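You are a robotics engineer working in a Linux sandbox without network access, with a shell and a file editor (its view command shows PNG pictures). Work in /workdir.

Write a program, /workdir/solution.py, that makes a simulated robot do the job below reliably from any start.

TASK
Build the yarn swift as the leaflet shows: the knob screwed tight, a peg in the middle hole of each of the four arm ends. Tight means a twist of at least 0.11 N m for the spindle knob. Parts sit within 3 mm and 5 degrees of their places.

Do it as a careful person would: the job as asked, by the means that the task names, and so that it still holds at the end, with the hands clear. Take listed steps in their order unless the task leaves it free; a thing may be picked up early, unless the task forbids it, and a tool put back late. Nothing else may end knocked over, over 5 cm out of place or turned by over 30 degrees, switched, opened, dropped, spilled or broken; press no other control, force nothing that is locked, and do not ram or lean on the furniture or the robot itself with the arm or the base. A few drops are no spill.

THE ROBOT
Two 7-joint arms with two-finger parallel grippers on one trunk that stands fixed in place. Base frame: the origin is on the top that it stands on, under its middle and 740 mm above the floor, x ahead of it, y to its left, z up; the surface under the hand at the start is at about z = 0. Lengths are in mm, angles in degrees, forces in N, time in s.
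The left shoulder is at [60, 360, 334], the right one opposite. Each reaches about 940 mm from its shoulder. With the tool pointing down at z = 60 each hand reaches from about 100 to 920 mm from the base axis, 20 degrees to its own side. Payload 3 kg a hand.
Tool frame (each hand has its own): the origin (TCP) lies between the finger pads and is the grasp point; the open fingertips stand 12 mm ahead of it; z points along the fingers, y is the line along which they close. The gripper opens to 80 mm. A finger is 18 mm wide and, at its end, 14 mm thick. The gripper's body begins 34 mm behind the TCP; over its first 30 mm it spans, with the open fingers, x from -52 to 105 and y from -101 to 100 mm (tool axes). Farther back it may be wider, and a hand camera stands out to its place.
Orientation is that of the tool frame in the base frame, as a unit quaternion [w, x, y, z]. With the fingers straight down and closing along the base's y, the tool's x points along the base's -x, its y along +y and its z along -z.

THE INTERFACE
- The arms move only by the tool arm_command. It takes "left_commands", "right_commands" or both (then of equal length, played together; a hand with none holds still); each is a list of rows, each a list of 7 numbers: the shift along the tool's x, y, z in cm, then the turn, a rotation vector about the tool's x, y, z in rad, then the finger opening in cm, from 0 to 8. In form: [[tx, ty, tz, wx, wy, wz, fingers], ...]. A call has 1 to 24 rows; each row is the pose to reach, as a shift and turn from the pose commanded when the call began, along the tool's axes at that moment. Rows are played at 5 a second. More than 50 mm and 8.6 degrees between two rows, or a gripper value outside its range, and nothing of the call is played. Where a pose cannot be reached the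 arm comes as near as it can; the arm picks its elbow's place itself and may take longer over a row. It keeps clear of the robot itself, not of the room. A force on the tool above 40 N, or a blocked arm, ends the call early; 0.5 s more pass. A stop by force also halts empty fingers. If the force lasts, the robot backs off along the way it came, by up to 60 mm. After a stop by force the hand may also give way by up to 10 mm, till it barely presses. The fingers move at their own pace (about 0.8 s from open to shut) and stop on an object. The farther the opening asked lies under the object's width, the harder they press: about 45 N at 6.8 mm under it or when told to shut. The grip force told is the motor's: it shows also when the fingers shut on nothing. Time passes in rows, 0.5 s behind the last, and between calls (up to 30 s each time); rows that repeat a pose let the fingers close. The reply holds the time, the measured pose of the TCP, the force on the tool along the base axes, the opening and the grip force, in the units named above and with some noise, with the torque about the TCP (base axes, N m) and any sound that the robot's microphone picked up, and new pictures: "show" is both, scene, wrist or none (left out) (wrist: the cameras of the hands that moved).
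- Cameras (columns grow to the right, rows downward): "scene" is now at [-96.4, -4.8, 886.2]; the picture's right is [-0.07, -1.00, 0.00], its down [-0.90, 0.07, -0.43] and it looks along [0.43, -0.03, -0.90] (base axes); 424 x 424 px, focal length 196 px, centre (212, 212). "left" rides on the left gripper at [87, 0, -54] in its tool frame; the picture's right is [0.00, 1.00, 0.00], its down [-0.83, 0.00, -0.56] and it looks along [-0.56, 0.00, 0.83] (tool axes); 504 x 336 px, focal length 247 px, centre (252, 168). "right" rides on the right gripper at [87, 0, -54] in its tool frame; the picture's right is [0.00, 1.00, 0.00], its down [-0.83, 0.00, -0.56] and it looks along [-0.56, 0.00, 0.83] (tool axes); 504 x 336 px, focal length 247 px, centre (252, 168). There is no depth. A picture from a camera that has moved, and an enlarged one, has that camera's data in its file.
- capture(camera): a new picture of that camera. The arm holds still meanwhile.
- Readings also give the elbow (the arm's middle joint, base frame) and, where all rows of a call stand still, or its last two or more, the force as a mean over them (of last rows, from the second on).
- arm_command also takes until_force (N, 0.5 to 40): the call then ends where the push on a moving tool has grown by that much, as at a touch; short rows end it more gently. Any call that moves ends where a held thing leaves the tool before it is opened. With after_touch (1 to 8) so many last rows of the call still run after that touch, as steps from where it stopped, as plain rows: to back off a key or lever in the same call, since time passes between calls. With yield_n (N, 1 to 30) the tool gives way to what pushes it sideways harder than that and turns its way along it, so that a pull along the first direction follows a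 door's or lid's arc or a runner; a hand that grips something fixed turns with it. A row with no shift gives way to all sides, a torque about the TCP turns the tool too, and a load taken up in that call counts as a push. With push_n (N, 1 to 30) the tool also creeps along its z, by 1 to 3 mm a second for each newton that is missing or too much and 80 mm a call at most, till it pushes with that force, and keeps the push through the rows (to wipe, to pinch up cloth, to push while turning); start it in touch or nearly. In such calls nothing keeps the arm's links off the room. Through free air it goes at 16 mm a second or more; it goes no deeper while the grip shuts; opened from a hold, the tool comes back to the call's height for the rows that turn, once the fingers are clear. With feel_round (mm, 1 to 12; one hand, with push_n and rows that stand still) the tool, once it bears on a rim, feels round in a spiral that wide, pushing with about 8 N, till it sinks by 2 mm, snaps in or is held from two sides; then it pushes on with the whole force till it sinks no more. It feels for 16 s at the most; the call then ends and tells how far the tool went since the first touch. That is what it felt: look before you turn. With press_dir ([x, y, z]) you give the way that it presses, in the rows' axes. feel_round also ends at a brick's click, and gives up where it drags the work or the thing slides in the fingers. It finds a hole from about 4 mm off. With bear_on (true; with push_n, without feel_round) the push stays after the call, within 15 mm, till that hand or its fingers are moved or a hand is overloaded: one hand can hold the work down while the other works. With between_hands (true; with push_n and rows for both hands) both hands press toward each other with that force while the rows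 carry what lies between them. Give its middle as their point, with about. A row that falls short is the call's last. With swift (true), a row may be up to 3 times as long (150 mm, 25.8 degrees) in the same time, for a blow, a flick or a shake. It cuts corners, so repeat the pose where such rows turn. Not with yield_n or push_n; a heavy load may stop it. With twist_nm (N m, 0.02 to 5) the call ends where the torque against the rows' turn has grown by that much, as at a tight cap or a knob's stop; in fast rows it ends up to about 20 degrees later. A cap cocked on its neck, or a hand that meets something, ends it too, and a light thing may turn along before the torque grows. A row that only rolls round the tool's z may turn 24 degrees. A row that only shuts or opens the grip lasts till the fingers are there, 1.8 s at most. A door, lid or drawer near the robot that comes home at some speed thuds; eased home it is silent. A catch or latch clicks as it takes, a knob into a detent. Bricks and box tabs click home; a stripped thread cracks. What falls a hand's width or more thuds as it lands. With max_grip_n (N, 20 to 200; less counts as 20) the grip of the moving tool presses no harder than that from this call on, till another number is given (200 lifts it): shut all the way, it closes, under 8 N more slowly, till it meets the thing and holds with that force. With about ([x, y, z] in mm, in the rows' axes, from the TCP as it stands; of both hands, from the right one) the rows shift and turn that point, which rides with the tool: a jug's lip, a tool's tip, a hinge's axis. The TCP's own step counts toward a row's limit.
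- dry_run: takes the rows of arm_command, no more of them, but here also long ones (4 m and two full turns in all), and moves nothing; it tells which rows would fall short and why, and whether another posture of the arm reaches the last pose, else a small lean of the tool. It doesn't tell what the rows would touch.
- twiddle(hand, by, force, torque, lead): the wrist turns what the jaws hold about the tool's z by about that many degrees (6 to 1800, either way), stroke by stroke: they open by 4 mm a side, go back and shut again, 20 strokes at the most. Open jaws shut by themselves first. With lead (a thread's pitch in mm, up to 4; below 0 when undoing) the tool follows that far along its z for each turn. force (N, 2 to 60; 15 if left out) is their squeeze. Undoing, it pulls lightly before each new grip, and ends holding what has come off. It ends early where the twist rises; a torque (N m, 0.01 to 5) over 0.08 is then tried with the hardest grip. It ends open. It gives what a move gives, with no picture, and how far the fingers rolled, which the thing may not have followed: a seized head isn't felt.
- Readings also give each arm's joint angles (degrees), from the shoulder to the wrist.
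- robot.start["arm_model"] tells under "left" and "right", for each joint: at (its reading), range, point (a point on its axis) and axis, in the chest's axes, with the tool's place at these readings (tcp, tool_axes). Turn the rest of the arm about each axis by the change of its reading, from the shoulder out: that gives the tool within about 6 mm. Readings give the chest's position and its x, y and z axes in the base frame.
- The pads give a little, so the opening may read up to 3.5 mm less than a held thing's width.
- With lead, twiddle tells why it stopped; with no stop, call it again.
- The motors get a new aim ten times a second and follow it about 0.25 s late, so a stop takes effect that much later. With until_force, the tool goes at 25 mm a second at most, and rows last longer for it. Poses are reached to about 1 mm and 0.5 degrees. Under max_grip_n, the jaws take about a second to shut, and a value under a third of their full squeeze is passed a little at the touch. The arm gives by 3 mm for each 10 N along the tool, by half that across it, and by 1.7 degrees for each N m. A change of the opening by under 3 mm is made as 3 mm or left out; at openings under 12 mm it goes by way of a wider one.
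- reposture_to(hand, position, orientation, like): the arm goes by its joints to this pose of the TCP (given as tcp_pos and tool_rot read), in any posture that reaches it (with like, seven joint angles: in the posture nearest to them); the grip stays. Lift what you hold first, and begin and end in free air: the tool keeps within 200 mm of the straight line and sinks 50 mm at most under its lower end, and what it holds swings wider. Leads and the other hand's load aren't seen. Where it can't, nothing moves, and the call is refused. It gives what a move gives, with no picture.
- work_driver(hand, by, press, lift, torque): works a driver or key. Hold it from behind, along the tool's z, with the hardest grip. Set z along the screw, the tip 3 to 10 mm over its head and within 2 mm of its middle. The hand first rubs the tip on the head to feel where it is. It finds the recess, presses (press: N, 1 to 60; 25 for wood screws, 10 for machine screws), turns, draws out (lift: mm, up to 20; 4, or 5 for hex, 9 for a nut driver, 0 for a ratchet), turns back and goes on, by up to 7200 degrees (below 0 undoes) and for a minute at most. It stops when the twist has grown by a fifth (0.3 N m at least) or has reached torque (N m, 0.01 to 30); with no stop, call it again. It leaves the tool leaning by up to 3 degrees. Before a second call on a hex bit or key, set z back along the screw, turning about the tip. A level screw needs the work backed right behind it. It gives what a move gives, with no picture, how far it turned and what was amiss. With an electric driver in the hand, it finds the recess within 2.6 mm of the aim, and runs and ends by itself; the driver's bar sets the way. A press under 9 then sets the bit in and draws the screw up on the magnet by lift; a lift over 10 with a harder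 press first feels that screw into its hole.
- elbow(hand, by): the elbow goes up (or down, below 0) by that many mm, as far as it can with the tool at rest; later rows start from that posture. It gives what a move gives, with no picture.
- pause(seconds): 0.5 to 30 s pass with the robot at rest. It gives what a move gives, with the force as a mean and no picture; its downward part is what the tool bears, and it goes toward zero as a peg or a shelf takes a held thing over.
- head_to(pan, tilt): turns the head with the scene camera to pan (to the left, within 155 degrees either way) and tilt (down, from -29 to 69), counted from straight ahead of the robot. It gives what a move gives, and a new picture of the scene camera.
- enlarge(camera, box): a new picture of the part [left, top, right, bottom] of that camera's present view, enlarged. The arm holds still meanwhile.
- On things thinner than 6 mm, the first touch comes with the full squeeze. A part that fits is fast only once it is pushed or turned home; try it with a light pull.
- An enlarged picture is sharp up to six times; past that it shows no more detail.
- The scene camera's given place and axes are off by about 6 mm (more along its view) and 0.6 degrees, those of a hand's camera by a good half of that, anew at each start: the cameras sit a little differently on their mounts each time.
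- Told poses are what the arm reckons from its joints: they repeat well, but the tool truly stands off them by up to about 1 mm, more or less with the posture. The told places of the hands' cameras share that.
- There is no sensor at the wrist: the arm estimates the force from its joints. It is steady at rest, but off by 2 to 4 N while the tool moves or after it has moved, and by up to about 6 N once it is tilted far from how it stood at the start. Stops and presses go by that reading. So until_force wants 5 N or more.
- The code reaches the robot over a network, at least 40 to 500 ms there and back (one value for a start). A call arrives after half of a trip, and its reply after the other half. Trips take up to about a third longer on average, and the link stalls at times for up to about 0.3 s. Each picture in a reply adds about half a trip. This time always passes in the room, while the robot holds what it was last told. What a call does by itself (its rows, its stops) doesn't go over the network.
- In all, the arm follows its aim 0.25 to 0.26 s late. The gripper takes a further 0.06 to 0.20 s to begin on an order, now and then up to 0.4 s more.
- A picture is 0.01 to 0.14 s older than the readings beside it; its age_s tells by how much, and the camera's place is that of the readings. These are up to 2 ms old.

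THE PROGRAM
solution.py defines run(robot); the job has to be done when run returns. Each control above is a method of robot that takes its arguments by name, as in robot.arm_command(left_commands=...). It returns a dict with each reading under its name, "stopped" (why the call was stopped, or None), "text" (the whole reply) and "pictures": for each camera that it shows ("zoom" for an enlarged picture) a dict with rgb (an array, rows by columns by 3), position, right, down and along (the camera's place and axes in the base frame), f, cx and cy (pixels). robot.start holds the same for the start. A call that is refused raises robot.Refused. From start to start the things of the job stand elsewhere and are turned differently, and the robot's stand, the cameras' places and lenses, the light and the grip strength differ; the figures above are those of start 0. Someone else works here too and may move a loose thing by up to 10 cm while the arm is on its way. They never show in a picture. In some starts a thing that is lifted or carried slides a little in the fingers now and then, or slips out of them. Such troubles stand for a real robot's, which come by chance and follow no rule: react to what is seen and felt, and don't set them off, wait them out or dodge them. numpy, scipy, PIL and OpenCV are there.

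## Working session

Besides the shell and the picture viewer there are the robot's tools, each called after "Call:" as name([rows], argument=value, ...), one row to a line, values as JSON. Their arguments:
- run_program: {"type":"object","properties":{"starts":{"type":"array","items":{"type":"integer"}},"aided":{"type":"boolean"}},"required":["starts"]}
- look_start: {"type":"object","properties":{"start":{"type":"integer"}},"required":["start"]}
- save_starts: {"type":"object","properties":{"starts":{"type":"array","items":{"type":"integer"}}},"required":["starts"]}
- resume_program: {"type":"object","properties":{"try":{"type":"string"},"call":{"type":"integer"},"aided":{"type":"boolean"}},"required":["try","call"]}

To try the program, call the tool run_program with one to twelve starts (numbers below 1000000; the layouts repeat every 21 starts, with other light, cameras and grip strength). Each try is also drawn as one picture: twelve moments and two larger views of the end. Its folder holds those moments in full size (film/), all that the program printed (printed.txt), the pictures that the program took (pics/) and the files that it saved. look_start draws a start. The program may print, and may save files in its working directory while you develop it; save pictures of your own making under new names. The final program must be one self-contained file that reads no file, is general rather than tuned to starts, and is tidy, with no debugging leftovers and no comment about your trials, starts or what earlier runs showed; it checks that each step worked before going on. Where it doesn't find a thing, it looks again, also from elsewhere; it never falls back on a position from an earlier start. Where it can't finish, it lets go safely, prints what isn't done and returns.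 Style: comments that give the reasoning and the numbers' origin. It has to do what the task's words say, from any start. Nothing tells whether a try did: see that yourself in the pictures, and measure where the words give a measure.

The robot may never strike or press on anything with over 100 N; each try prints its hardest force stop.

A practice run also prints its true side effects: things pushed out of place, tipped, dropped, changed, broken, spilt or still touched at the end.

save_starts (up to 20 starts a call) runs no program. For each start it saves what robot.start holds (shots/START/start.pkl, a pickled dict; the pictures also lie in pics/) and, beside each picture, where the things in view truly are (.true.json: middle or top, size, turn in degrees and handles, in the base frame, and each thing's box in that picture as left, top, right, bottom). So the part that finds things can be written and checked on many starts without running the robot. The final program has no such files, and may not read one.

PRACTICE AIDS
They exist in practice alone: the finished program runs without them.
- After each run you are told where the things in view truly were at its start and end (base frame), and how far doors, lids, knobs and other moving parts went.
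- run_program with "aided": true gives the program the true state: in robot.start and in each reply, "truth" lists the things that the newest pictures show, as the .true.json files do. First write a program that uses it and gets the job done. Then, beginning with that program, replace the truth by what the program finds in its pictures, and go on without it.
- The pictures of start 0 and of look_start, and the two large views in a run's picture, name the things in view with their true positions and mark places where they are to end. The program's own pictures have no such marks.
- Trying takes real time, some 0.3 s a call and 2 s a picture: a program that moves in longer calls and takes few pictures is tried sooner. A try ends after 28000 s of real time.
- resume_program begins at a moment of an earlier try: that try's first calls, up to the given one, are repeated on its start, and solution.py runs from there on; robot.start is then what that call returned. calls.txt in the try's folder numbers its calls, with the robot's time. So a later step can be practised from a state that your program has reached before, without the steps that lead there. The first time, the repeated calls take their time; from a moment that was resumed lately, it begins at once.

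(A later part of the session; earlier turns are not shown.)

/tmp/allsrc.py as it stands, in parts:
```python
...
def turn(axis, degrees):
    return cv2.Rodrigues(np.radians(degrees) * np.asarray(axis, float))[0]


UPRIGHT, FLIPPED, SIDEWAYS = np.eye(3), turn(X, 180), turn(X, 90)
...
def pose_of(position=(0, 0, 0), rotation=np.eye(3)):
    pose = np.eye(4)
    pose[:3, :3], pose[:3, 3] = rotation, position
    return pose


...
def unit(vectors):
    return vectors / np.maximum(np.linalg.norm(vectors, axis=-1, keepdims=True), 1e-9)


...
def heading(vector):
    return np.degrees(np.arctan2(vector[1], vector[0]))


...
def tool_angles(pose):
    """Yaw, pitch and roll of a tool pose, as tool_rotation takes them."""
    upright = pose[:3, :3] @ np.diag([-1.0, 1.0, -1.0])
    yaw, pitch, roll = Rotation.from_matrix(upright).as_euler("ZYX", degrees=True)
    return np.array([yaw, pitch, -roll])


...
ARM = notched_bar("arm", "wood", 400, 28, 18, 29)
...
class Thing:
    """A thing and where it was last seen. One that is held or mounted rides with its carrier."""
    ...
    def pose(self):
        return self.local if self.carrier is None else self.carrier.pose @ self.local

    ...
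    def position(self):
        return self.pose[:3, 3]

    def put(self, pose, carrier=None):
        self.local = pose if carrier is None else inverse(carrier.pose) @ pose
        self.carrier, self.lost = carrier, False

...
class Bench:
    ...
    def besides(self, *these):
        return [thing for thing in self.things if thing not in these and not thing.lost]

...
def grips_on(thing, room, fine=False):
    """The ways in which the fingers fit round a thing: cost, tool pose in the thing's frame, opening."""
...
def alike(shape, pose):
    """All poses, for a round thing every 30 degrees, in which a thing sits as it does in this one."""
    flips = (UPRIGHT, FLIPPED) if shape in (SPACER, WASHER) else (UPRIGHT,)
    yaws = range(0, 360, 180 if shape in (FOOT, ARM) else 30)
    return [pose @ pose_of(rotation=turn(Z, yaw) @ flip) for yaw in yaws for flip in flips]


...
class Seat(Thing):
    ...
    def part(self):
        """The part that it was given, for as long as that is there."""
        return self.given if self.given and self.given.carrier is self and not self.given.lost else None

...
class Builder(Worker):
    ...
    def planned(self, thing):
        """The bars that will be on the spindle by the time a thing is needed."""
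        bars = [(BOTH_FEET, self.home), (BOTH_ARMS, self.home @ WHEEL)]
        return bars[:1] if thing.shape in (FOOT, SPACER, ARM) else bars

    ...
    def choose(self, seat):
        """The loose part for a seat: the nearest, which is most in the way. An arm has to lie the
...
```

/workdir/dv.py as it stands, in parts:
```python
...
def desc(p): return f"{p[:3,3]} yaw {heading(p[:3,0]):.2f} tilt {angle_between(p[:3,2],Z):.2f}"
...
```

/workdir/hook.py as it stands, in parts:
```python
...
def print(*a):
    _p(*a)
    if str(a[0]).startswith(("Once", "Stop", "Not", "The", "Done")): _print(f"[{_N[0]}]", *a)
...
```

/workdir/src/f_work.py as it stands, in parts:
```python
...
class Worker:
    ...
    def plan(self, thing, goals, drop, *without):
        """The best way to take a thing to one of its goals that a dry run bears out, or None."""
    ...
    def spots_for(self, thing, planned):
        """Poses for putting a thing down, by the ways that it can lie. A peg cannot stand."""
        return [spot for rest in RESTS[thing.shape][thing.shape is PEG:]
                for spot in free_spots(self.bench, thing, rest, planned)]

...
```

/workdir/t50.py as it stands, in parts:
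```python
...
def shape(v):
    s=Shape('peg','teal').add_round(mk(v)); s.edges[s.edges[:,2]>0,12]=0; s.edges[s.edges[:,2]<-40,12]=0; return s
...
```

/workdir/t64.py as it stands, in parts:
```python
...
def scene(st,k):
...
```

```bash
cd /workdir && cat src/c_bench.py
```

```text
# ---------------------------------------------------------------------------------------------
# What is on the bench
# ---------------------------------------------------------------------------------------------

BENCH_X, BENCH_Y = (130, 750), (-720, 720)      # as much of the table as the hands can work on
KIT = [LEAFLET, BASE, FOOT, ARM, ARM, PEG, PEG, PEG, PEG, RACK, SPACER, WASHER, WASHER, KNOB]
FIXTURES = (LEAFLET, RACK)


class Thing:
    """A thing and where it was last seen. One that is held or mounted rides with its carrier."""

    def __init__(self, shape):
        self.shape, self.source = shape, None      # where a hand has last taken it from
        self.forget()

    def __iter__(self):
        return iter((self.shape, self.pose))

    @property
    def pose(self):
        return self.local if self.carrier is None else self.carrier.pose @ self.local

    @property
    def position(self):
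        return self.pose[:3, 3]

    def put(self, pose, carrier=None):
        self.local = pose if carrier is None else inverse(carrier.pose) @ pose
        self.carrier, self.lost = carrier, False

    def forget(self):
        self.local, self.carrier, self.lost = pose_of(-1000 * Z), None, True


class Bench:
    """The things as they were last seen."""

    def __init__(self):
        self.board = None
        self.things = [Thing(shape) for shape in KIT]
        self.base = self.things[KIT.index(BASE)]
        self.clutter = np.zeros((0, 3))      # the top of whatever else lies there
        self.mirages = []                    # sightings that a close look has not borne out

    def loose(self, *shapes):
        return [thing for thing in self.things
                if thing.shape in shapes and thing.carrier is None and not thing.lost]

    def lost(self):
        return [thing for thing in self.things if thing.lost]

    def besides(self, *these):
        return [thing for thing in self.things if thing not in these and not thing.lost]

    def on_board(self, points, margin=0.0):
        """Which points are over the board, by at least margin from its edge."""
        if self.board is None:
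            return np.zeros(len(points), bool)
        corner = BOARD.skin[:, :2].max(axis=0) - margin
        return np.all(np.abs(carry(inverse(self.board), points)[:, :2]) < corner, axis=1)

    def ground(self, points):
        return BOARD_TOP * self.on_board(points)

    def places(self, spacing, around=None, within=0.0):
        """Points on the ground: all over the bench, or within some mm of a point."""
        points = grid(np.arange(*BENCH_X, spacing), np.arange(*BENCH_Y, spacing), [0.0])
        if around is not None:
            points = points[np.hypot(*(points - around)[:, :2].T) < within]
        return points + np.outer(self.ground(points), Z)

    def ledges(self, spacing):
        """Points on top of the bars and the rack, where a small thing may have landed."""
        points = [np.zeros((0, 3))]
        for shape, pose in self.besides():
            if shape in (BASE, FOOT, ARM, RACK):
                length, width, height = -shape.skin[:, :3].min(axis=0)
                middles = carry(pose, grid(span(length, spacing), span(width, spacing), [0]))
                points.append(middles + height * Z)
        return np.vstack(points)

    def find_board(self, picture):
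        """The board is the grey oblong on the table. Its edges alone would mislead, since the bars
        lie along them."""
        cell, found = 3.0, []
        size = tuple(int(length / cell) | 1 for length in 2 * BOARD.skin[:, 1::-1].max(axis=0))
        for yaw in 90 + span(12, 0.75):
            spots = grid(span(720, cell), span(240, cell), [BOARD_TOP]) @ turn(Z, yaw).T + 500 * X
            cells = picture.cells(picture.project(spots)[0])
            grey = (picture.likeness("plain")[cells] * picture.open[cells]).reshape(len(span(720, cell)), -1)
            share = cv2.blur(grey, size, borderType=cv2.BORDER_CONSTANT).ravel()
            found.append((share.max(), pose_of(spots[share.argmax()] * [1, 1, 0.5], turn(Z, yaw))))
        share, pose = max(found, key=first)
        if share < 0.5:
            raise Trouble("the board is not to be seen")
        self.board = pose

    def refit_board(self, pictures, shift, yaw):
        pictures = [picture for picture in pictures if picture.share(BOARD, self.board, self.besides()) > 0.1]
        if pictures:
            self.board = refine(pictures, BOARD, self.board, deviations((shift, shift, 0), (0, 0, yaw)),
                                self.besides(), reaches=(8, 5, 3, 2))

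    def levelled(self, pictures, shape, pose, others):
        """A thing that seems within 3 mm and a few degrees of lying flat on the ground does lie so.
        Whatever could prop a small one up would tilt it by more than 9 degrees."""
        floor = self.ground(pose[None, :3, 3])[0]
        slack = 9 if shape in (SPACER, WASHER, KNOB, PEG) and abs(pose[2, 2]) > 0.9 else 3
        for rotation, height, _ in RESTS[shape]:
            up = pose[:3, :3] @ rotation[2]
            if angle_between(up, Z) < slack and abs(pose[2, 3] - floor - height) < 3:
                flat = pose_of([*pose[:2, 3], floor + height], rotation_onto(up, Z) @ pose[:3, :3])
                return refine(pictures, shape, flat, SLIDING, others, reaches=(4, 3, 2))
        return pose

    def lie(self, pictures, shape, pose, others, within, height):
        """Fit a thing near a pose. A bar's outline is much the same on any of its faces, so each
        is tried; an arm's holes also match one hole off, and a fallen peg or knob end for end."""
        poses = [home_in(pictures, shape, pose, within, max(1.5, within / 6), others,
                         0 if is_round(shape, pose) else 1, height)]
        if shape in (PEG, KNOB) and abs(pose[2, 2]) < 0.5:
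            poses.append(home_in(pictures, shape, swung(poses[0], poses[0][:3, 3], 180), 18, 2, others, 1, height))
        if shape is ARM:
            poses += [home_in(pictures, shape, shifted(poses[0], off * poses[0][:3, 0]), 3, 1.5,
                              others, 0.5, height) for off in (-60, -30, 30, 60)]
        if shape is KNOB and abs(pose[2, 2]) > 0.5:
            poses.append(home_in(pictures, shape, poses[0] @ pose_of(rotation=FLIPPED), 6, 1.5, others, 1, height))
        if shape in (FOOT, ARM):
            best = likeliest(pictures, shape, poses, others)
            middle, yaw = best[:3, 3], heading(best[:3, 0])
            floor = middle[2] - np.abs(best[2, 1:3]) @ shape.skin[:, 1:3].max(axis=0)
            for rotation, over, period in RESTS[shape]:
                for extra in range(0, period, 180):
                    guess = pose_of([*middle[:2], floor + over], turn(Z, yaw + extra) @ rotation)
                    poses.append(home_in(pictures, shape, guess, 4, 1.5, others, 0.5, height))
        return likeliest(pictures, shape, poses, others)

    def lean(self, pictures, shape, pose, others):
        """Fit a thing that may be propped up on the board's edge or on another thing."""
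        if shape is PEG:
            tilts = [turn(axis, a) @ pose[:3, :3].T for axis in circle(18) for a in range(15, 180, 15)]
        elif shape in (FOOT, ARM):
            along = pose[:3, 0]
            tilts = [turn(unit(np.cross(along, Z)), a) for a in (-18, -11, -5, 5, 11, 18)]
            tilts += [turn(along, a) for a in (-25, 25)]
        else:
            tilts = [turn(axis, a) for axis in circle(8) for a in (18, 36)]
        fits = []
        for tilt, lift in [(tilt, 0) for tilt in tilts] + [(np.eye(3), 10), (np.eye(3), 21)]:
            guess = pose_of(pose[:3, 3], tilt @ pose[:3, :3])
            points = carry(guess, shape.skin[:, :3])
            lowest = points[points[:, 2].argmin()][None]
            guess = shifted(guess, Z * (self.ground(lowest)[0] + lift - lowest[0, 2]))
            spots = guess[:3, 3] + grid(span(12, 3), span(12, 3), (0, 21) if shape is PEG else [0])
            scores = sum(match(p, shape, guess[:3, :3], spots, 2, others) for p in pictures)
            fits.append((scores.max(), pose_of(spots[scores.argmax()], guess[:3, :3])))
        poses = [refine(pictures, shape, guess, deviations((8, 8, 4), 12), others,
                        reaches=(8, 5, 4, 3, 2, 2))
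                 for _, guess in sorted(fits, key=first, reverse=True)[:4]]
        return likeliest(pictures, shape, poses, others)

    def search(self, picture, shape, count, others, around=None, within=0.0, height=1.0):
        """Up to count poses of things of a shape in a picture, the likeliest first."""
        slack = 8.0 if shape is LEAFLET else 3.5
        places = self.places(2 * slack, around, within)
        ways = [(rest, places) for rest in RESTS[shape][:1 if shape in (FOOT, ARM) else None]]
        if shape in (SPACER, WASHER, KNOB, PEG):
            ways += [(rest, self.ledges(2 * slack)) for rest in RESTS[shape][shape is PEG:]]

        def sightings():
            found = []
            for score, pose in sorted(fits, key=lambda fit: -evidence([picture], shape, fit[1], others)):
                known = others + [(shape, other) for other in found]
                if (score > FOUND and is_plain(picture, shape, pose, known)
                        and stands_out(picture, shape, pose[None, :3, 3], known)[0]
                        and not any(kind is shape and apart(pose, other) < 8 for kind, other in self.mirages)):
                    found.append(pose)
            return found[:count]

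        def scored(pose):
            return quality([picture], shape, pose, others), pose

        fits = [scored(self.lie([picture], shape, pose, others, 2.5 * slack, height)) for way in ways
                for pose in candidates(picture, shape, *way, slack, others)[:count + 4] if is_free(shape, pose, others)]
        known = others + [(shape, pose) for pose in sightings()]
        if len(known) < len(others) + count:
            doubtful = [fit for fit in fits if 0.25 < fit[0] and is_free(shape, fit[1], known)]
            fits += [scored(self.lean([picture], shape, pose, known)) for pose in spaced_out(doubtful, 20, 3)]
        return sightings()

    def as_seen(self, picture, colour):
        """The known things, those of a colour just where a picture has them. The head's view can
        be 6 mm off the hands', and no thing must be found a second time."""
        def fitted(thing):
            others = self.besides(thing)
            if thing.shape.colour == colour and picture.share(*thing, others) > 0.35:
                pose = home_in([picture], *thing, 8, 2, others, turning=0, height=0)
                if quality([picture], thing.shape, pose, others) > FOUND:
                    return pose
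            return thing.pose

        return [(thing.shape, fitted(thing)) for thing in self.besides()]

    def take_stock(self, picture, height=1.0):
        """Search a picture for the things that are lost."""
        for shape in dict.fromkeys(thing.shape for thing in self.lost()):
            lost = [thing for thing in self.lost() if thing.shape is shape]
            pegs = [peg.position for peg in self.loose(PEG)]
            # The rack has the arms' colour and no holes to be seen: it is sought under the pegs.
            near = (np.median(pegs, axis=0), 120) if shape is RACK and pegs else (None, 0)
            for pose in self.search(picture, shape, len(lost), self.as_seen(picture, shape.colour), *near, height):
                thing = min(lost, key=lambda thing: apart(thing.pose, pose))
                thing.put(pose)
                lost.remove(thing)

    def refit(self, pictures, thing, thorough=False):
        """Bring a loose thing's pose up to date and tell whether it was seen. If it plainly is
        not there, it counts as lost."""
        shape, others = thing.shape, self.besides(thing)
        shares = [picture.share(shape, thing.pose, others) for picture in pictures]
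        pictures = [picture for picture, share in zip(pictures, shares) if share > 0.35]
        if not pictures:
            thing.lost = thorough
            return False
        pose = refine(pictures, shape, thing.pose, deviations((5, 5, 1), (0.4, 0.4, 3)), others)
        score = quality(pictures, shape, pose, others)
        if thorough or score < 0.8:
            flat = home_in(pictures, shape, thing.pose, 15, 2.5, others, not is_round(shape, pose))
            pose = likeliest(pictures, shape, [pose, flat], others)
            score = quality(pictures, shape, pose, others)
        if thorough and (score < 0.8 or shape in (WASHER, KNOB) or abs(pose[2, 2]) < 0.9):
            poses = [pose, self.lie(pictures, shape, pose, others, 4, 1.0)]
            leaning = self.lean(pictures, shape, pose, others)
            # A free fit always matches a little better; a true lean is plainly another pose.
            if angle_between(leaning[:3, 2], pose[:3, 2]) > 4 or apart(leaning, pose) > 3:
                poses.append(leaning)
            pose = likeliest(pictures, shape, poses, others)
        # In the hand's shadow colours fade, but a whole outline leaves no doubt either.
        seen = quality(pictures, shape, pose, others) > FOUND or support(pictures, shape, pose, others) > 0.8
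        if seen:
            thing.put(self.levelled(pictures, shape, pose, others))
        elif shape not in FIXTURES and (thorough or max(shares) > 0.7):
            thing.lost = True
        return seen

    def refresh(self, pictures, wanted=None):
        """Bring everything that some hand pictures show up to date, the wanted thing with care.
        Tells whether that was where it was expected."""
        self.refit_board(pictures, 1.0, 0.05)
        seen = [thing for thing in self.loose(*KIT)
                if thing is not self.base and self.refit(pictures, thing, thing is wanted)]
        self.take_stock(pictures[-1])
        return wanted in seen

    def note_clutter(self, picture):
        """Cloth of a strong colour lies beside the kit. It is taken as a heap up to 75 mm high."""
        vivid = cv2.morphologyEx(np.uint8(picture.likeness("vivid", 2.0) > 0.5), cv2.MORPH_OPEN,
                                 np.ones((9, 9), np.uint8))
        inside = cv2.distanceTransform(vivid, cv2.DIST_L2, 3)
        pixels = np.argwhere(vivid[::2, ::2])[:, ::-1] * 2
        points = picture.back_project(pixels, 15.0)
        points[:, 2] = np.minimum(75, 20 + 2 * inside[pixels[:, 1], pixels[:, 0]])
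        self.clutter = points[~self.on_board(points, -10) & (points[:, 0] < BENCH_X[1])]


def is_free(shape, pose, others):
    """Two things can't be in one place."""
    core = carry(pose, 0.8 * shape.skin[::3, :3] - 3 * shape.skin[::3, 3:])
    return all(np.mean(other.depth_inside(carry(inverse(where), core)) > -1) <= 0.3
               for other, where in others)


def is_plain(picture, shape, pose, others):
    """A few edges that peep out behind another thing may well be that thing's own."""
    return is_free(shape, pose, others) and picture.share(shape, pose, others) > 0.4


def is_round(shape, pose):
    """Whether a thing looks the same however it is turned about the vertical."""
    return shape in (SPACER, WASHER, PEG) and abs(pose[2, 2]) > 0.9


class Room:
    """A height map of the bench with some of its things, to keep the hand clear of them."""

    CELL, CORNER, SIZE = 2.0, np.array([-100, -900]), (550, 900)

    def __init__(self, bench, things):
        points = np.vstack([bench.clutter] + [carry(pose, shape.skin[:, :3]) for shape, pose in things])
        self.top = np.full(self.SIZE, -100, np.float32)
        np.maximum.at(self.top, self.cells(points), points[:, 2])
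        # Fingertips may come within a millimetre of the ground, but stay 3 mm off the board's edge.
        middles = grid(*map(np.arange, self.SIZE), [0]) * self.CELL + [*self.CORNER, 0]
        self.floor = (1 + BOARD_TOP * bench.on_board(middles, -3)).reshape(self.SIZE)
        self.levels = {}

    def cells(self, points):
        cells = np.rint((points[..., :2] - self.CORNER) / self.CELL).astype(int)
        return tuple(np.moveaxis(np.clip(cells, 0, np.subtract(self.SIZE, 1)), -1, 0))

    def cover(self, point, radius):
        """Take a disc round a point as occupied, up to that point's height."""
        row, column = map(int, self.cells(point))
        disc = cv2.circle(self.top.copy(), (column, row), int(radius / self.CELL), float(point[2]), -1)
        self.top, self.levels = np.maximum(self.top, disc), {}

    def lift(self, points, margin):
        """By how much points would have to rise to clear everything by a margin."""
        if margin not in self.levels:
            size = 2 * int(np.ceil(margin / self.CELL)) + 1
            disc = cv2.getStructuringElement(cv2.MORPH_ELLIPSE, (size, size))
            self.levels[margin] = np.maximum(cv2.dilate(self.top, disc) + margin, self.floor)
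        return np.max(self.levels[margin][self.cells(points)] - points[:, 2])

    def over_floor(self, points):
        return np.min(points[:, 2] - self.floor[self.cells(points)])

    def crowding(self, points):
        """A cost for how close points come to things: nothing at 16 mm, endless under 2 mm."""
        cost = 0.0
        for margin, more in ((16, 1.0), (10, 2.0), (6, 6.0), (4, 10.0), (2, np.inf)):
            if self.lift(points, margin) <= 0.01:
                break
            cost += more
        return cost

    def gaps(self):
        """For each cell, how far it is from the nearest thing."""
        return self.CELL * ndimage.distance_transform_edt(self.top < 0)
```

```bash
cd /workdir && cat t64.py; cat build.sh; cat hook.py; cat st.py; cat mkres.py; cat tr.sh; nproc
```

```text
"""synthetic: a part lies somewhere round the swift; can the logic get it to its seat?"""
from dv import *
import collections as C
class Rb:
    Refused=RuntimeError
    def __init__(s,st): s.start=pickle.load(open(f'/workdir/shots/{st}/start.pkl','rb'))
Hand.reaches=lambda s,*p:True
class M(Builder):
    def examine(s,t): pass
    def find_lost(s): pass
    def use(s,h): return h
    def grasp(s,t,pl):
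        h=pl.hand; h.pose=h.aim=t.pose@pl.grip; h.held=t; t.source=t.pose; t.put(t.pose,h); h.look=lambda:None
        def mv(g,**k): h.pose=h.aim=shifted(g,3*Z)
        h.move=mv; h.open=lambda o:setattr(h,'held',None); return h
    def travel(s,h,g,o=None): h.pose=h.aim=g
    def fit_in_hand(s,*a): pass
    def put_down(s,h,*a): s.acts.append('aside '+h.held.shape.name); Builder.put_down(s,h,*a)
    def swing(s,yaw):
        axis,bar=s.bench.base.position,s.mounted(ARM)[-1]; angle=wrap(yaw-heading(s.wheel.local[:3,0]),180)
        ways=[c+h.strain(bar.pose@g)+h.strain(swung(bar.pose@g,axis,angle)) for c,g,o in grips_on(bar,s.room(bar)) for h in s.hands]
        if min(ways,default=np.inf)==np.inf: raise Trouble('no swing')
        s.acts.append('swing'); s.wheel.put(swung(s.wheel.pose,axis,angle),s.bench.base)
    def carry_swift(s,g): s.acts.append(f'carry {apart(g,s.bench.base.pose):.0f}'); s.bench.base.put(g)
    def mount(s,seat):
        if seat.part: return
        h,pl=s.fetch(seat); t=h.held; h.held=None; seat.give(t,(pl.place@t.local)[:3,:3])
def scene(st,k):
    b=M(Rb(st)); b.acts=[]; T=truths(st); B=b.bench
    B.board=[p for s,p in T if s is BOARD][0]
    for s,p in T:
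        for t in B.things:
            if t.shape is s and t.lost: t.put(p); break
    pegs=B.loose(PEG); B.things[KIT.index(RACK)].put(pose_of([*np.mean([p.position for p in pegs],0)[:2],21],turn(Z,heading(pegs[0].position-pegs[1].position))))
    b.home=B.base.pose; b.tight=k==7
    for seat in b.stack[:k]:
        seat.give(b.choose(seat),seat.pose[:3,:3])
    return b
if __name__=='__main__':
  rng=np.random.default_rng(int(sys.argv[1])); N=int(sys.argv[2]); ks=eval(sys.argv[3])
  _pr=print
  for k in ks:
    for i in range(N):
        st=int(rng.choice([int(s) for s in sorted(os.listdir("shots")) if int(s)<10 and s!="3"])); b=scene(st,k); B=b.bench
        seat=b.stack[k] if k<7 else b.next_hole(); part=b.choose(seat); o=B.besides(part); src_=part.position
        low=Room(B,[t for t in o if t.position[2]<60])
        while True:
            p=src_+(seat.position-src_)*rng.uniform(0.3,1)+rng.normal(0,30,3); rests=RESTS[part.shape][part.shape is PEG:]; r,h,_=rests[-1]
            pose=pose_of([p[0],p[1],B.ground(p[None])[0]+h],turn(Z,rng.uniform(0,360))@r)
            top=low.top[low.cells(p)]
            if 0<low.lift(pose[None,:3,3]-h*Z,2)<25 and part.shape is WASHER and apart(pose,B.base.pose)>40: pose=shifted(pose,Z*(low.lift(pose[None,:3,3]-h*Z,2)-2))
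            pts=carry(pose,part.shape.skin[:,:3])
            if all(t.shape.depth_inside(carry(inverse(t.pose),pts)).max()<0.5 for t in o): break
        part.put(pose); t0=time.time(); msgs=[]
        sys.modules["dv"].print=lambda *a: msgs.append(a[0])
        if k==7: b.choose=lambda seat:part
        try: b.persist(b.stack_up,seat) if k<7 else b.persist(b.mount,seat); ok='ok  '
        except Trouble: ok='FAIL'
        _pr(ok,k,st,part.shape.name,(pose[:3,3]-B.base.position).round(),f'r {np.hypot(*(pose[:3,3]-B.base.position)[:2]):.0f} tilt {angle_between(pose[:3,2],Z):.0f}',b.acts[:7],f'{time.time()-t0:.0f}s',msgs[-1][11:] if ok=='FAIL' else '',flush=True)
#!/bin/bash
# ./build.sh final | ./build.sh ["{start: [(name, share of the way, lift)...]}"]
cd /workdir
if [ "$1" = final ]; then cat src/*.py > solution.py; else cat src/*.py hook.py > solution.py
python3 - "$1" <<'P'
import sys,glob,pickle
d=eval(sys.argv[1] or '{}'); out={}
for s,v in d.items():
    f=sorted(glob.glob(f'/workdir/runs/*_start{s}/log.pkl'))
    st=pickle.load(open(f[-1],'rb'))[0][2] if f else pickle.load(open(f'/workdir/shots/{s}/start.pkl','rb'))
    out[round(float(st['left_tcp_pos'][0]),1)]=v
s=open('solution.py').read().replace('#DROPS#',f'_DROPS = {out!r}'); open('solution.py','w').write(s); print(out)
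P
fi
python3 -c "import ast;ast.parse(open('solution.py').read())" && wc -l solution.py


# ---- development hook (not part of the final program) ----
import pickle as _pk, time as _tm, traceback as _tb
np.set_printoptions(precision=1, suppress=True, linewidth=200)
_LOG = []; _N = [0]; _OUT = []
def _p(*a):
    _OUT.append(f"[{_N[0]}] " + " ".join(str(x) for x in a))
_print = print
def print(*a):
    _p(*a)
    if str(a[0]).startswith(("Once", "Stop", "Not", "The", "Done")): _print(f"[{_N[0]}]", *a)
def _d(p): return f"{p[:3,3]} yaw {heading(p[:3,0]):.1f} tilt {angle_between(p[:3,2],Z):.1f}"
class _Rec:
    def __init__(s, robot): s._r = robot; s.start = robot.start; s.Refused = robot.Refused; s._keep("start", {}, robot.start)
    def _keep(s, name, k, r):
        r = dict(r); r["pictures"] = {c: {a: b for a, b in p.items() if a != "rgb"} for c, p in (r.get("pictures") or {}).items()}
        _LOG.append((name, k, r))
    def __getattr__(s, name):
        def call(**k):
            r = getattr(s._r, name)(**k); _N[0] += 1; s._keep(name, k, r); return r
        return call
def _wrap(cls, name, after=None, before=None):
    f = getattr(cls, name)
    def g(self, *a, **k):
        b = before(self, *a, **k) if before else None
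        r = f(self, *a, **k)
        if after: after(self, r, b, *a, **k)
        return r
    setattr(cls, name, g)
_wrap(Worker, "survey", lambda s, r, b: _p("survey lost:", [t.shape.name for t in s.bench.lost()]))
_wrap(Worker, "calibrate", lambda s, r, b, *a: _p("cal", [h.correction[:3, 3] for h in s.hands], _d(s.bench.base.pose), "head", s.head_correction[:3, 3], "lost", [t.shape.name for t in s.bench.lost()]))
_wrap(Worker, "examine", lambda s, r, b, t: _p("examine", t.shape.name, _d(t.pose), "moved", t.position - b[:3, 3], "lost", [t.shape.name for t in s.bench.lost()]), lambda s, t: t.pose)
_wrap(Worker, "confirm", lambda s, r, b, h, t: _p("  confirm", r[:3, 3] - t.position))
_wrap(Worker, "plan", lambda s, r, b, t, *a, **k: r and _p(f"  plan{'?' * (len(a) > 2)} {r.hand.side} cost {r.cost:.1f} open {r.opening} pick", r.hand.coordinates(t.pose @ r.grip), "place", r.hand.coordinates(r.place)))
_wrap(Worker, "grasp", lambda s, r, b, t, pl: _p("  grasped", r.width, r.reply[r.side + "_joint angles"]))
def _inhand(s, r, b, h, pic, o=()):
    d = inverse(h.held.local) @ b
    _p("  in hand", h.held.local[:3, 3] - b[:3, 3], np.degrees(cv2.Rodrigues(h.held.local[:3, :3] @ b[:3, :3].T)[0].ravel()), f"s {support([pic], *h.held, o):.2f}")
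_wrap(Worker, "fit_in_hand", _inhand, lambda s, h, *a: h.held.local)
_wrap(Worker, "put_down", lambda s, r, b, h, *a: _p("  put down", b.shape.name, _d(b.pose)), lambda s, h, *a: h.held)
_wrap(Builder, "locate_swift", lambda s, r, b, pic: _p("  swift", _d(s.bench.base.pose), f"q {quality([pic], *s.bench.base, s.bench.besides(s.bench.base)):.2f} wheel {heading(s.wheel.local[:3,0]):.1f}"))
_wrap(Builder, "take_aim", lambda s, r, b, h, seat, pl: _p("  aim", (r @ h.held.local)[:3, 3] - seat.position))
def _ins(s, r, b, h, tool, entry, end):
    zs = [l[2][h.side + "_tcp_pos"][2] - tool[2, 3] for l in _LOG[b + 1:] if l[0] == "arm_command"]
    ups = [f"{a:.0f}" for a, c in zip(zs[3:], zs[4:]) if c > a + 1]
    _p(f"  inserted entry {entry:.0f} end {end:.1f} at {zs[-1]:.1f} off", (h.pose[:3, 3] - tool[:3, 3])[:2], "caught", ups, h.reply[h.side + "_joint angles"])
_wrap(Worker, "insert", _ins, lambda s, *a: _N[0])
def _sits(s, r, b, seat, pic):
    o = s.bench.besides(seat.part); pose = refine([pic], *seat.part, deviations((0.7, 0.7, 3), 2), o, reaches=(6, 4, 3, 2))
    _p("  sits", seat.shape.name, r, pose[:3, 3] - seat.position, f"tilt {angle_between(pose[:3,2], seat.part.pose[:3,2]):.1f} q {quality([pic], seat.shape, pose, o):.2f}")
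_wrap(Builder, "sits", _sits)
_wrap(Builder, "seek", lambda s, r, b, pics, seat, part: _p("  seek", seat.shape.name, None if r is None else (r[:3, 3] - seat.position, _d(r))))
_wrap(Builder, "swing", lambda s, r, b, a: _p(f"  swung to {a:.1f}"))
def _hf(s, r, b, h, zero):
    _p(f"  holds {r} at {s.screwed:.0f}", [round(l[2][h.side + "_torque"][2] - float(zero), 2) for l in _LOG[b + 1:] if len(l[1].get(h.side + "_commands", [])) == 2])
_wrap(Builder, "holds_fast", _hf, lambda s, *a: _N[0])
_wrap(Builder, "bring_home", lambda s, r, b: _p("home", _d(b), "->", _d(s.bench.base.pose), "of", _d(s.home)), lambda s: s.bench.base.pose)
_wrap(Builder, "carry_swift", lambda s, r, b, g: _p("  carried", _d(b), "->", _d(s.bench.base.pose), "goal", _d(g)), lambda s, g: s.bench.base.pose)
_isin = Builder.is_in
def _isin2(s, hand, hole, goal):
    import sys
    got = {}
    def tr(frame, event, arg):
        if event == "return" and frame.f_code is _isin.__code__: got.update(frame.f_locals)
    sys.setprofile(tr)
    try: r = _isin(s, hand, hole, goal)
    finally: sys.setprofile(None)
    if "off" not in got: _p("  is_in", r, "stalled"); return r
    _p("  is_in", r, got["off"], "dip", (got["seated"][:3, 3] - goal[:3, 3]), [int(evidence([got["picture"]], ARM, f, got["others"])) for f in got["fits"]])
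    return r
Builder.is_in = _isin2
_DROPS = {}
#DROPS#
_aim = Builder.take_aim
def _drop(s, hand, seat, plan):
    todo = _DROPS.get(round(s.robot.start["left_tcp_pos"][0], 1), [])
    for item in todo:
        if item[0] == seat.shape.name:
            todo.remove(item)
            if len(item) == 1: break
            goal = shifted(hand.aim, (plan.place[:3, 3] - hand.aim[:3, 3]) * [item[1], item[1], 0] + 130 * Z)
            goal = goal @ pose_of(rotation=turn(Y, item[2]))
            s.travel(hand, shifted(goal, Z * max(0, s.room(hand.held).lift(carry(goal, hand.points()), 10))))
            thing = hand.held
            hand.open(plan.opening + 10); thing.forget()
            raise Trouble(f"forced drop of the {thing.shape.name}")
    return _aim(s, hand, seat, plan)
Builder.take_aim = _drop
_run = run
def run(robot):
    t = _tm.process_time()
    try: _run(_Rec(robot))
    except Exception: _print(_tb.format_exc()[-900:]); _p(_tb.format_exc())
    finally:
        _print(f"calls {_N[0]} cpu {_tm.process_time() - t:.0f}")
        if not globals().get("_REPLAY"):
            _pk.dump(_LOG, open("log.pkl", "wb")); open("trace.txt", "w").write("\n".join(_OUT) + "\n")
"""plain-data state of a Builder after a call of a run, and a Builder of the present source made from it"""
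from gr import *
STATE='''
def _dump(b):
    seats=b.stack+b.holes; T=b.bench.things
    def ref(c): return None if c is None else ('t',T.index(c)) if c in T else ('s',seats.index(c)) if c in seats else ('h',b.hands.index(c))
    return dict(things=[(t.local,t.lost,ref(t.carrier),t.source) for t in T],seats=[(s.local,ref(s.given)) for s in seats],
        bench={k:getattr(b.bench,k) for k in('board','clutter')},
        hands=[({k:getattr(h,k) for k in('correction','parked','aim','opening','shoulder')},ref(h.held)) for h in b.hands],
        own={k:getattr(b,k) for k in('head_correction','swift_height','home','screwed','tight')})
def _restore(b,d):
    seats=b.stack+b.holes; T=b.bench.things
    def obj(r): return None if r is None else {'t':T,'s':seats,'h':b.hands}[r[0]][r[1]]
    for t,(l,lost,c,src) in zip(T,d['things']): t.local,t.lost,t.carrier,t.source=l,lost,obj(c),src
    for s,(l,g) in zip(seats,d['seats']): s.local,s.given=l,obj(g)
    vars(b.bench).update(d['bench']); vars(b).update(d['own'])
    for h,(v,held) in zip(b.hands,d['hands']): vars(h).update(v); h.held=obj(held)
'''
exec(STATE)
def state(run,n):
    f=f'/workdir/runs/{run}/state{n}.pkl'
    if not os.path.exists(f):
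        R,ns,b=replay(run,n); pickle.dump(_dump(b),open(f,'wb'))
    return pickle.load(open(f,'rb'))
def builder(run,n):
    R=Run(run)
    class Rb: start=R.log[0][2]; Refused=RuntimeError
    b=Builder(Rb()); _restore(b,state(run,n)); return b
if __name__=='__main__':
    state(sys.argv[1],int(sys.argv[2]))
"""mkres.py RUN CALL 'python lines run with b' : dev build that resumes with the state of that moment"""
from st import *
import base64,zlib,subprocess
subprocess.run(['./build.sh',os.environ.get('DROPS','')])
D={}
for run,n,code in zip(sys.argv[1::3],sys.argv[2::3],sys.argv[3::3]):
    R=Run(run); n=int(n); r=R.log[n][2]
    D[tuple(r['left_tcp_pos'])+tuple(r['right_tcp_pos'])]=(state(run,n),code,R.log[0][2]['arm_model'])
blob=base64.b64encode(zlib.compress(pickle.dumps(D))).decode()
s=open('solution.py').read()+STATE+f'''
import base64 as _b, zlib as _z
_RES=_pk.loads(_z.decompress(_b.b64decode({blob!r})))
def _run(robot):
    here=np.array([*robot.start['left_tcp_pos'],*robot.start['right_tcp_pos']])
    d,code,model=_RES[min(_RES,key=lambda k:np.linalg.norm(here-k))]
    robot.start=dict(robot.start,arm_model=model)
    b=Builder(robot); _restore(b,d)
    try: exec(code,dict(globals(),b=b))
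    except Trouble as t: print(f"Stopped: {{t}}.")
    b.withdraw(); print("Done; undone:",b.undone())
'''
open('solution.py','w').write(s)
#!/bin/bash
# tr.sh RUN from to [exclude]
awk -F'[][]' -v a=$2 -v b=$3 '$2>=a && $2<=b' /workdir/runs/$1/trace.txt | grep -v "swift \[\|confirm\| aim \|${4:-zzzz}" | sed 's/\(grasped [0-9.]*\).*/\1/; s/\(caught \[[^]]*\]\).*/\1/' | tr -s ' ' | cut -c1-150
2
```

```bash
cd /workdir && sed -n 1,216p src/d_hand.py && grep -n "RESTS" -A12 src/a_geom.py | head -60
```

```text
# ---------------------------------------------------------------------------------------------
# The hands
# ---------------------------------------------------------------------------------------------

class Hand:
    """One arm. Rows count from the commanded pose, which no reading gives, so it is kept here."""

    def __init__(self, robot, side):
        self.robot, self.side = robot, side
        self.outward = 1 if side == "left" else -1
        self.shoulder = np.add(robot.start["chest position"], robot.start["arm_model"][side]["point"][0])
        self.correction = np.eye(4)          # of the camera's told place
        self.out_of_reach = []               # poses at which the latest dry runs fell short
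        self.parked, self.tangled, self.held = False, False, None
        self.note(robot.start)
        self.aim, self.opening = self.pose, 80

    def note(self, reply):
        w, x, y, z = reply[self.side + "_tool_rot"]
        self.pose = pose_of(reply[self.side + "_tcp_pos"], Rotation.from_quat([x, y, z, w]).as_matrix())
        self.force = np.array(reply[self.side + "_contact_force"])
        self.torque = np.array(reply[self.side + "_torque"])
        self.width = reply[self.side + "_grip_width"]
        self.reply = reply

    def rows(self, poses):
        moves = [inverse(self.aim) @ pose for pose in poses]
        rows = [[*move[:3, 3] / 10, *Rotation.from_matrix(move[:3, :3]).as_rotvec(), self.opening / 10]
                for move in moves]
        return {self.side + "_commands": np.array(rows).tolist()}

    def play(self, poses, **options):
        """Run through poses. False if a touch that the options ask for ends it early."""
        self.parked = False
        for start in range(0, len(poses), 20):      # 20 rows turn by less than half a turn
            some = poses[start:start + 20]
            self.note(self.robot.arm_command(**self.rows(some), **options))
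            stopped = self.reply["stopped"]
            self.aim = self.pose if stopped else some[-1]
            if self.held is not None and self.width < 0.6 * GRIPS[self.held.shape].width:
                thing, self.held = self.held, None
                thing.forget()
                raise Trouble(f"the {thing.shape.name} slipped out of the fingers")
            if stopped and not options.keys() & {"until_force", "twist_nm"}:
                raise Trouble(f"the {self.side} arm was stopped: {stopped}")
            if stopped:
                return False
        return True

    def easiest_yaw(self, position):
        """The yaw at which the last joint is in the middle of its range of -209 to 119 degrees."""
        return heading(position - self.shoulder) - 45 * self.outward

    def coordinates(self, pose):
        """Position, yaw, pitch and roll, with the yaw counted the way the wrist has to turn."""
        yaw, pitch, roll = tool_angles(pose)
        easiest = self.easiest_yaw(pose[:3, 3])
        return np.array([*pose[:3, 3], easiest + wrap(yaw - easiest), pitch, roll])

    def wrist(self, pose):
        """Where the wrist's joint is and which way the forearm points, with the elbow up. By the
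        arm model, that joint is 207 mm behind the TCP and 88 mm off its axis, the upper arm and
        the forearm are 326 and 393 mm long, and the forearm's axis is 12 degrees off its line."""
        axis, behind = pose[:3, 2], carry(pose, -207 * Z)
        forearm = unit(behind - self.shoulder - 320 * Z)
        for _ in range(3):
            wrist = behind - 88 * unit(forearm - axis * (forearm @ axis))
            reach = wrist - self.shoulder
            length = np.linalg.norm(reach)
            bend = np.degrees(np.arccos(np.clip((length ** 2 + 393 ** 2 - 326 ** 2) / (786 * length), -1, 1)))
            forearm = turn(unit(np.cross(Z, reach)), bend + 12) @ unit(reach)
        return wrist, forearm

    def is_cramped(self, wrist):
        """The elbow folds no further than to bring the wrist within 213 mm of the shoulder. A wrist
        that is lower than the shoulder has to be able to rise past it."""
        reach = wrist - self.shoulder
        return np.linalg.norm([*reach[:2], max(reach[2], 0)]) < 222

    def strain(self, pose):
        """A cost for how near a pose is to the limits of the arm; endless beyond them."""
        if angle_between(pose[:3, 2], -Z) > 81 or any(
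                apart(pose, other) < 40 and turned_by(pose, other) < 25 for other in self.out_of_reach):
            return np.inf
        wrist, forearm = self.wrist(pose)
        hinge = np.cross(forearm, pose[:3, 2])
        roll = angle_between(hinge, np.cross(Z, wrist - self.shoulder))      # joints 5, 6 and 7
        bend = angle_between(forearm, pose[:3, 2])
        twist = abs(wrap(heading(hinge @ pose[:3, :3]) - 90 + 45 * self.outward))
        stretch = np.linalg.norm(wrist - self.shoulder)
        if twist > 150 or roll > 130 or bend < 10 or stretch > 712 or self.is_cramped(wrist):
            return np.inf
        inward = -self.outward * heading(wrist - self.shoulder)      # at 90 degrees stands the other arm
        return (3 * (twist / 125) ** 4 + (roll / 50) ** 2 + 3 * (max(0, 60 - bend) / 35) ** 4
                + 3 * ((stretch - 460) / 220) ** 4 + (max(0, inward - 60) / 5) ** 2)

    def forearm(self, pose):
        """Points on the underside of the forearm, which is some 70 mm thick each way, and on that
        of the housing of the wrist's hinge, which stands out by twice that on one side."""
        wrist, forearm = self.wrist(pose)
        bowl = np.vstack([radius * circle(radius // 2 + 1) - np.sqrt(70 ** 2 - radius ** 2) * Z
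                          for radius in range(0, 71, 14)])
        return (np.vstack([wrist - back * forearm + bowl for back in (0, 60, 120)]),
                wrist + 70 * unit(np.cross(forearm, pose[:3, 2])) + bowl)

    def effort(self, pose, room):
        """The strain at a pose, and a cost for a forearm that comes near things. The housing's size
        is a generous guess, so it weighs against a pose but does not rule it out."""
        cost = self.strain(pose)
        if cost < np.inf:
            forearm, housing = self.forearm(pose)
            cost += room.crowding(forearm) + max(0, room.lift(housing, 20)) / 3
        return cost

    def raise_elbow(self):
        """The elbow wanders off sideways over many moves, and the wrist then works near its limits."""
        side = unit(np.cross(Z, self.wrist(self.pose)[0] - self.shoulder))
        if abs(side @ (self.reply[self.side + "_elbow"] - self.shoulder)) > 110:
            self.note(self.robot.elbow(hand=self.side, by=200))

    def path(self, start, goal, mm=40.0, degrees=8.0):
        a, b = self.coordinates(start), self.coordinates(goal)
        yaw, pitch, roll = np.abs(b - a)[3:]
        count = int(max(apart(start, goal) / mm, np.hypot(yaw + roll, pitch) / degrees)) + 1
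        return [pose_of(c[:3], tool_rotation(*c[3:])) for c in np.linspace(a, b, count + 1)[1:]]

    def move(self, goal, mm=40.0, degrees=8.0, **options):
        return self.play(self.path(self.aim, goal, mm, degrees), **options)

    def roll(self, angle, rows, **options):
        turns = np.linspace(0, angle, rows + 1)[1:]
        return self.play([self.aim @ pose_of(rotation=turn(Z, part)) for part in turns], **options)

    def glide(self, goal, mm=40.0, degrees=8.0):
        """A move through free air, after which a plain miss shows that the aim was not as kept."""
        self.move(goal, mm, degrees)
        self.tangled = apart(self.aim, self.pose) > 15 or turned_by(self.aim, self.pose) > 10
        if apart(self.aim, self.pose) > 1.2 or turned_by(self.aim, self.pose) > 0.4:
            self.aim = self.pose
        if self.tangled:
            raise Trouble(f"the {self.side} arm has run into its limits")

    def untangle(self):
        """Rise into free air and go by the joints back to a posture like the first one."""
        self.tangled = False
        self.move(pose_of([*self.aim[:2, 3], 400], self.aim[:3, :3]))
        self.note(self.robot.reposture_to(hand=self.side, position=[500, 300 * self.outward, 400],
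                                          orientation=[0, 0, 1, 0],
                                          like=list(self.robot.start[self.side + "_joint angles"])))
        self.aim = self.pose

    def settle(self, goal, mm=20.0):
        """Go to a pose in free air as exactly as the joints' friction allows."""
        self.glide(goal, mm)
        for _ in range(4):
            miss = goal[:3, 3] - self.pose[:3, 3]
            if np.linalg.norm(miss * [1, 1, 0.4]) < 0.45:
                return
            self.aim = shifted(self.aim, 0.7 * (self.pose[:3, 3] - self.aim[:3, 3]))
            self.glide(goal)
        if apart(goal, self.pose) > 2:
            raise Trouble(f"the {self.side} hand does not get to its place")

    def reaches(self, *poses):
        """Whether the arm can come down on some poses, one after the other."""
        way = [self.aim]
        for pose in poses:
            way += [raised(pose, 260), pose]
            rows = [row for start, goal in itertools.pairwise(way) for row in self.path(start, goal, 1000, 90)]
            if "every row is in reach" not in self.robot.dry_run(**self.rows(rows[:24]))["text"]:
                self.out_of_reach.append(pose)
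                return False
            way.append(raised(pose, 260))
        return True

    def open(self, opening):
        self.opening, self.held = opening, None
        self.play([self.aim] * 2)

    def reach_down(self, tool):
        """Bring the open fingers down the last 40 mm, gently enough to stop at a touch."""
        self.settle(shifted(tool, 40 * Z))
        if not self.move(tool, until_force=8) and self.pose[2, 3] > tool[2, 3] + 2.5:
            raise Trouble("the fingers met something on their way down")

    def shut_on(self, shape):
        self.opening = 0
        self.play([self.aim] * 2)
        # The pads give, so the opening may read 3.5 mm under the width.
        if not -4.5 < self.width - GRIPS[shape].width < 2:
            raise Trouble(f"the fingers did not shut on the {shape.name}")

    def look(self):
        self.play([self.aim], show="wrist")
        return Picture(self.reply["pictures"][self.side], self.correction, self.pose, self.width)

    def zoom(self, picture, point, radius):
        """An enlargement of the picture just taken, round a point."""
        corners = point + radius * grid((-1.5, 1.5), (-1, 1), [0]) @ picture.camera[:3, :3].T
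        reply = self.robot.enlarge(camera=self.side, box=picture.box_around(corners))
        return Picture(reply["pictures"]["zoom"], self.correction, self.pose, self.width)

    def points(self):
        """Points on the hand and on what it holds, in the tool frame."""
        if self.held is None:
            return hand_points(self.opening)
        load = carry(self.held.local, self.held.shape.skin[:, :3])
        return np.vstack([hand_points(round(self.width)), load])


def viewpoint(point, yaw, pitch, distance):
    """The tool pose at which the hand camera looks at a point from a distance."""
    rotation = tool_rotation(yaw, pitch)
    return pose_of(point - rotation @ (LENS + distance * turn(Y, -CAMERA_LEAN) @ Z), rotation)
287:RESTS = {
288-    RACK: [(UPRIGHT, 10, 180)],
289-    LEAFLET: [(turn(X, 29.5), 133, 360)],
290-    BASE: [(UPRIGHT, 11, 180)],
291-    FOOT: [(FLIPPED, 11, 180), (UPRIGHT, 11, 180), (SIDEWAYS, 17, 360)],
292-    ARM: [(UPRIGHT, 9, 180), (FLIPPED, 9, 180), (SIDEWAYS, 14, 360)],
293-    SPACER: [(UPRIGHT, 20, 0), (SIDEWAYS, 16, 180)],
294-    WASHER: [(UPRIGHT, 4, 0)],
295-    KNOB: [(UPRIGHT, 10.5, 36), (SIDEWAYS, 16.2, 360), (FLIPPED, 10.5, 36)],
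296-    PEG: [(UPRIGHT, 54.5, 0), (SIDEWAYS, 8.5, 360)],      # upright, it stands in the rack
297-}
298-
299-
```

```bash
cd /workdir && cat dv.py | head -40; cat > t70.py <<'E'
from t64 import *
b=scene(17,4); B=b.bench
print(B.base.position, heading(B.base.pose[:3,0]), B.board[:3,3], heading(B.board[:3,0]))
seat=b.stack[4]; part=b.choose(seat)
print(part.pose.round(2), seat.pose.round(2))
for t in B.besides(): print(t.shape.name,t.position.round())
E
python3 t70.py
```

```text
import pickle,sys,time,os
import numpy as np
src=''.join(open('/workdir/src/'+f).read() for f in sorted(os.listdir('/workdir/src')) if f.endswith('.py'))
open('/tmp/allsrc.py','w').write(src)
exec(compile(src,'/tmp/allsrc.py','exec'))
from PIL import Image
np.set_printoptions(precision=2,suppress=True,linewidth=200)
def load(s): return pickle.load(open(f'/workdir/runs/018_start{s}/data.pkl','rb'))
def toolpose(d):
    q=d['rot']; return pose_of(d['tcp'],Rotation.from_quat([q[1],q[2],q[3],q[0]]).as_matrix())
def handpic(d,corr=np.eye(4)): return Picture(d['pic'],corr,toolpose(d),d['g'])
def draw(p,items,sc=2,others=()):
    im=cv2.resize(np.clip(p.rgb,0,255).astype(np.uint8),None,fx=sc,fy=sc,interpolation=cv2.INTER_CUBIC)
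    for k,(shape,pose) in enumerate(items):
        pts,n,b,_,_=p.outline(shape,pose,others); m=p.shows(pts); pts,b=pts[m],b[m]
        for u,bb in zip(p.project(pts)[0],b):
            cv2.circle(im,tuple(int(round(v)) for v in ((u+.5)*sc-.5)*16),12,(0,255,0) if bb else (255,0,255),-1,cv2.LINE_AA,4)
    return im
def sheet(ims,cols,out='/tmp/a.png'):
    h=max(i.shape[0] for i in ims); w=max(i.shape[1] for i in ims)
    M=np.zeros((h*((len(ims)+cols-1)//cols),w*cols,3),np.uint8)
    for k,i in enumerate(ims): M[k//cols*h:k//cols*h+i.shape[0],k%cols*w:k%cols*w+i.shape[1]]=i
    Image.fromarray(M).save(out)
def desc(p): return f"{p[:3,3]} yaw {heading(p[:3,0]):.2f} tilt {angle_between(p[:3,2],Z):.2f}"
Y0={1:-70,8:30,26:-20,27:-20,49:-20,23:-20}
SH={'cross foot':FOOT,'swift arm':ARM,'nylon washer':WASHER,'swift spacer':SPACER,'spindle knob':KNOB,'yarn peg':PEG,'swift foot with spindle':BASE,'grey project board':BOARD}
def tpose(t):
    c=np.array(t['centre'],float); S=SH[t['name']]
    if S is BASE: c[2]=22
    if S is BOARD: c[2]=5.5
    if S is PEG: c[2]=65.5
    if S is KNOB: c[2]-=0.5
    up=(t['tilt']>90)
    return pose_of(c,turn(Z,t['yaw'])@turn(X,180 if up else 0))
import json
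def truths(s):
    L=json.load(open(f'/workdir/shots/{s%21}/pics/000_scene.true.json'))['things']
    return [(SH[t['name']],tpose(t)) for t in L if t['name'] in SH]
def stitched(D,cast=(0,0)):
    ts=[d['pic'] for d in D if d['lab']=='tile']; f=min(t['f'] for t in ts)
[515. -20.  22.] 90.0 [515.  -20.    5.5] 90.0
[[  0.   1.   0. 620.]
 [  1.  -0.  -0. 216.]
 [  0.   0.  -1.  20.]
 [  0.   0.   0.   1.]] [[ -0.71  -0.71  -0.   515.  ]
 [ -0.71   0.71   0.   -20.  ]
 [  0.     0.    -1.    90.  ]
 [  0.     0.     0.     1.  ]]
foot with spindle [515. -20.  22.]
cross foot [515. -20.  22.]
arm [515. -20.  90.]
arm [620. 216.  20.]
peg [415. 170.  66.]
peg [415. 228.  66.]
peg [415. 286.  66.]
peg [415. 344.  66.]
peg rack [415. 257.  21.]
spacer [515. -20.  53.]
washer [515. -20.  77.]
washer [349. 348.  10.]
knob [470. 270.  22.]
```

Call:
save_starts(starts=[185])

```text
shots/185: start.pkl, pics/000_scene.true.json, pics/000_right.true.json, pics/000_left.true.json
```

```bash
cd /workdir && cat > t70.py <<'E'
from t64 import *
b=scene(17,4); B=b.bench
seat=b.stack[4]; part=b.choose(seat)
# leaflet
for sgn in (1,):
    for yaw in (76,256):
        R=turn(Z,yaw)@SIDEWAYS
        if R[0,2]<0: break
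    along=R[:,0]*np.sign(R[1,0])
    R=turn(unit(np.cross(Z,along)),3.8)@R
    pose=pose_of((632,134,37),R)
print(pose.round(2))
part.put(pose)
t=time.time()
room=b.room(part)
g=list(grips_on(part,room)); print(len(g), [(round(c,1),np.round(tool_angles(part.pose@x))) for c,x,o in g][:40])
print(b.plan(part,alike(*seat),seat.drop))
sp=b.spots_for(part,b.planned(part))
for s in sp:
    there=Thing(ARM); there.put(s)
    pl=b.plan(there,alike(*seat),seat.drop,part)
    p2=[b.plan(part,alike(ARM,s),d) for d in (3,12)]
    print(desc(s), pl and round(pl.cost,1), [p and round(p.cost,1) for p in p2])
print(time.time()-t)
E
python3 t70.py
```

```text
[[ -0.24   0.02  -0.97 632.  ]
 [ -0.97   0.06   0.24 134.  ]
 [  0.07   1.     0.    37.  ]
 [  0.     0.     0.     1.  ]]
0 []
None
[630. 260.  20.] yaw 90.00 tilt 0.00 None [None, None]
[ 420. -300.   20.] yaw 90.00 tilt 0.00 None [None, None]
[ 510. -250.   20.] yaw 180.00 tilt 0.00 None [None, None]
[ 510. -330.   20.] yaw 180.00 tilt 0.00 None [None, None]
[ 510. -410.   20.] yaw 180.00 tilt 0.00 None [None, None]
[560. 210.  20.] yaw 90.00 tilt 0.00 None [None, None]
[630. 260.  20.] yaw 90.00 tilt 180.00 5.6 [None, None]
[ 420. -300.   20.] yaw 90.00 tilt 180.00 7.5 [None, None]
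[ 510. -250.   20.] yaw 180.00 tilt 180.00 5.9 [None, None]
[ 510. -330.   20.] yaw 180.00 tilt 180.00 6.0 [None, None]
[ 510. -410.   20.] yaw 180.00 tilt 180.00 6.0 [None, None]
[560. 210.  20.] yaw 90.00 tilt 180.00 6.8 [None, None]
[630. 260.  25.] yaw 90.00 tilt 90.00 None [None, None]
[630. 260.  25.] yaw -90.00 tilt 90.00 None [None, None]
[ 420. -300.   25.] yaw -90.00 tilt 90.00 None [None, None]
[ 420. -300.   25.] yaw 90.00 tilt 90.00 None [None, None]
[ 530. -240.   25.] yaw -0.00 tilt 90.00 None [None, None]
[ 510. -240.   25.] yaw 180.00 tilt 90.00 None [None, None]
[ 530. -320.   25.] yaw -0.00 tilt 90.00 None [None, None]
[ 510. -320.   25.] yaw 180.00 tilt 90.00 None [None, None]
[ 530. -400.   25.] yaw -0.00 tilt 90.00 None [None, None]
[ 510. -400.   25.] yaw 180.00 tilt 90.00 None [None, None]
[560. 220.  25.] yaw 90.00 tilt 90.00 None [None, None]
[560. 220.  25.] yaw -90.00 tilt 90.00 None [None, None]
5.585104703903198
```

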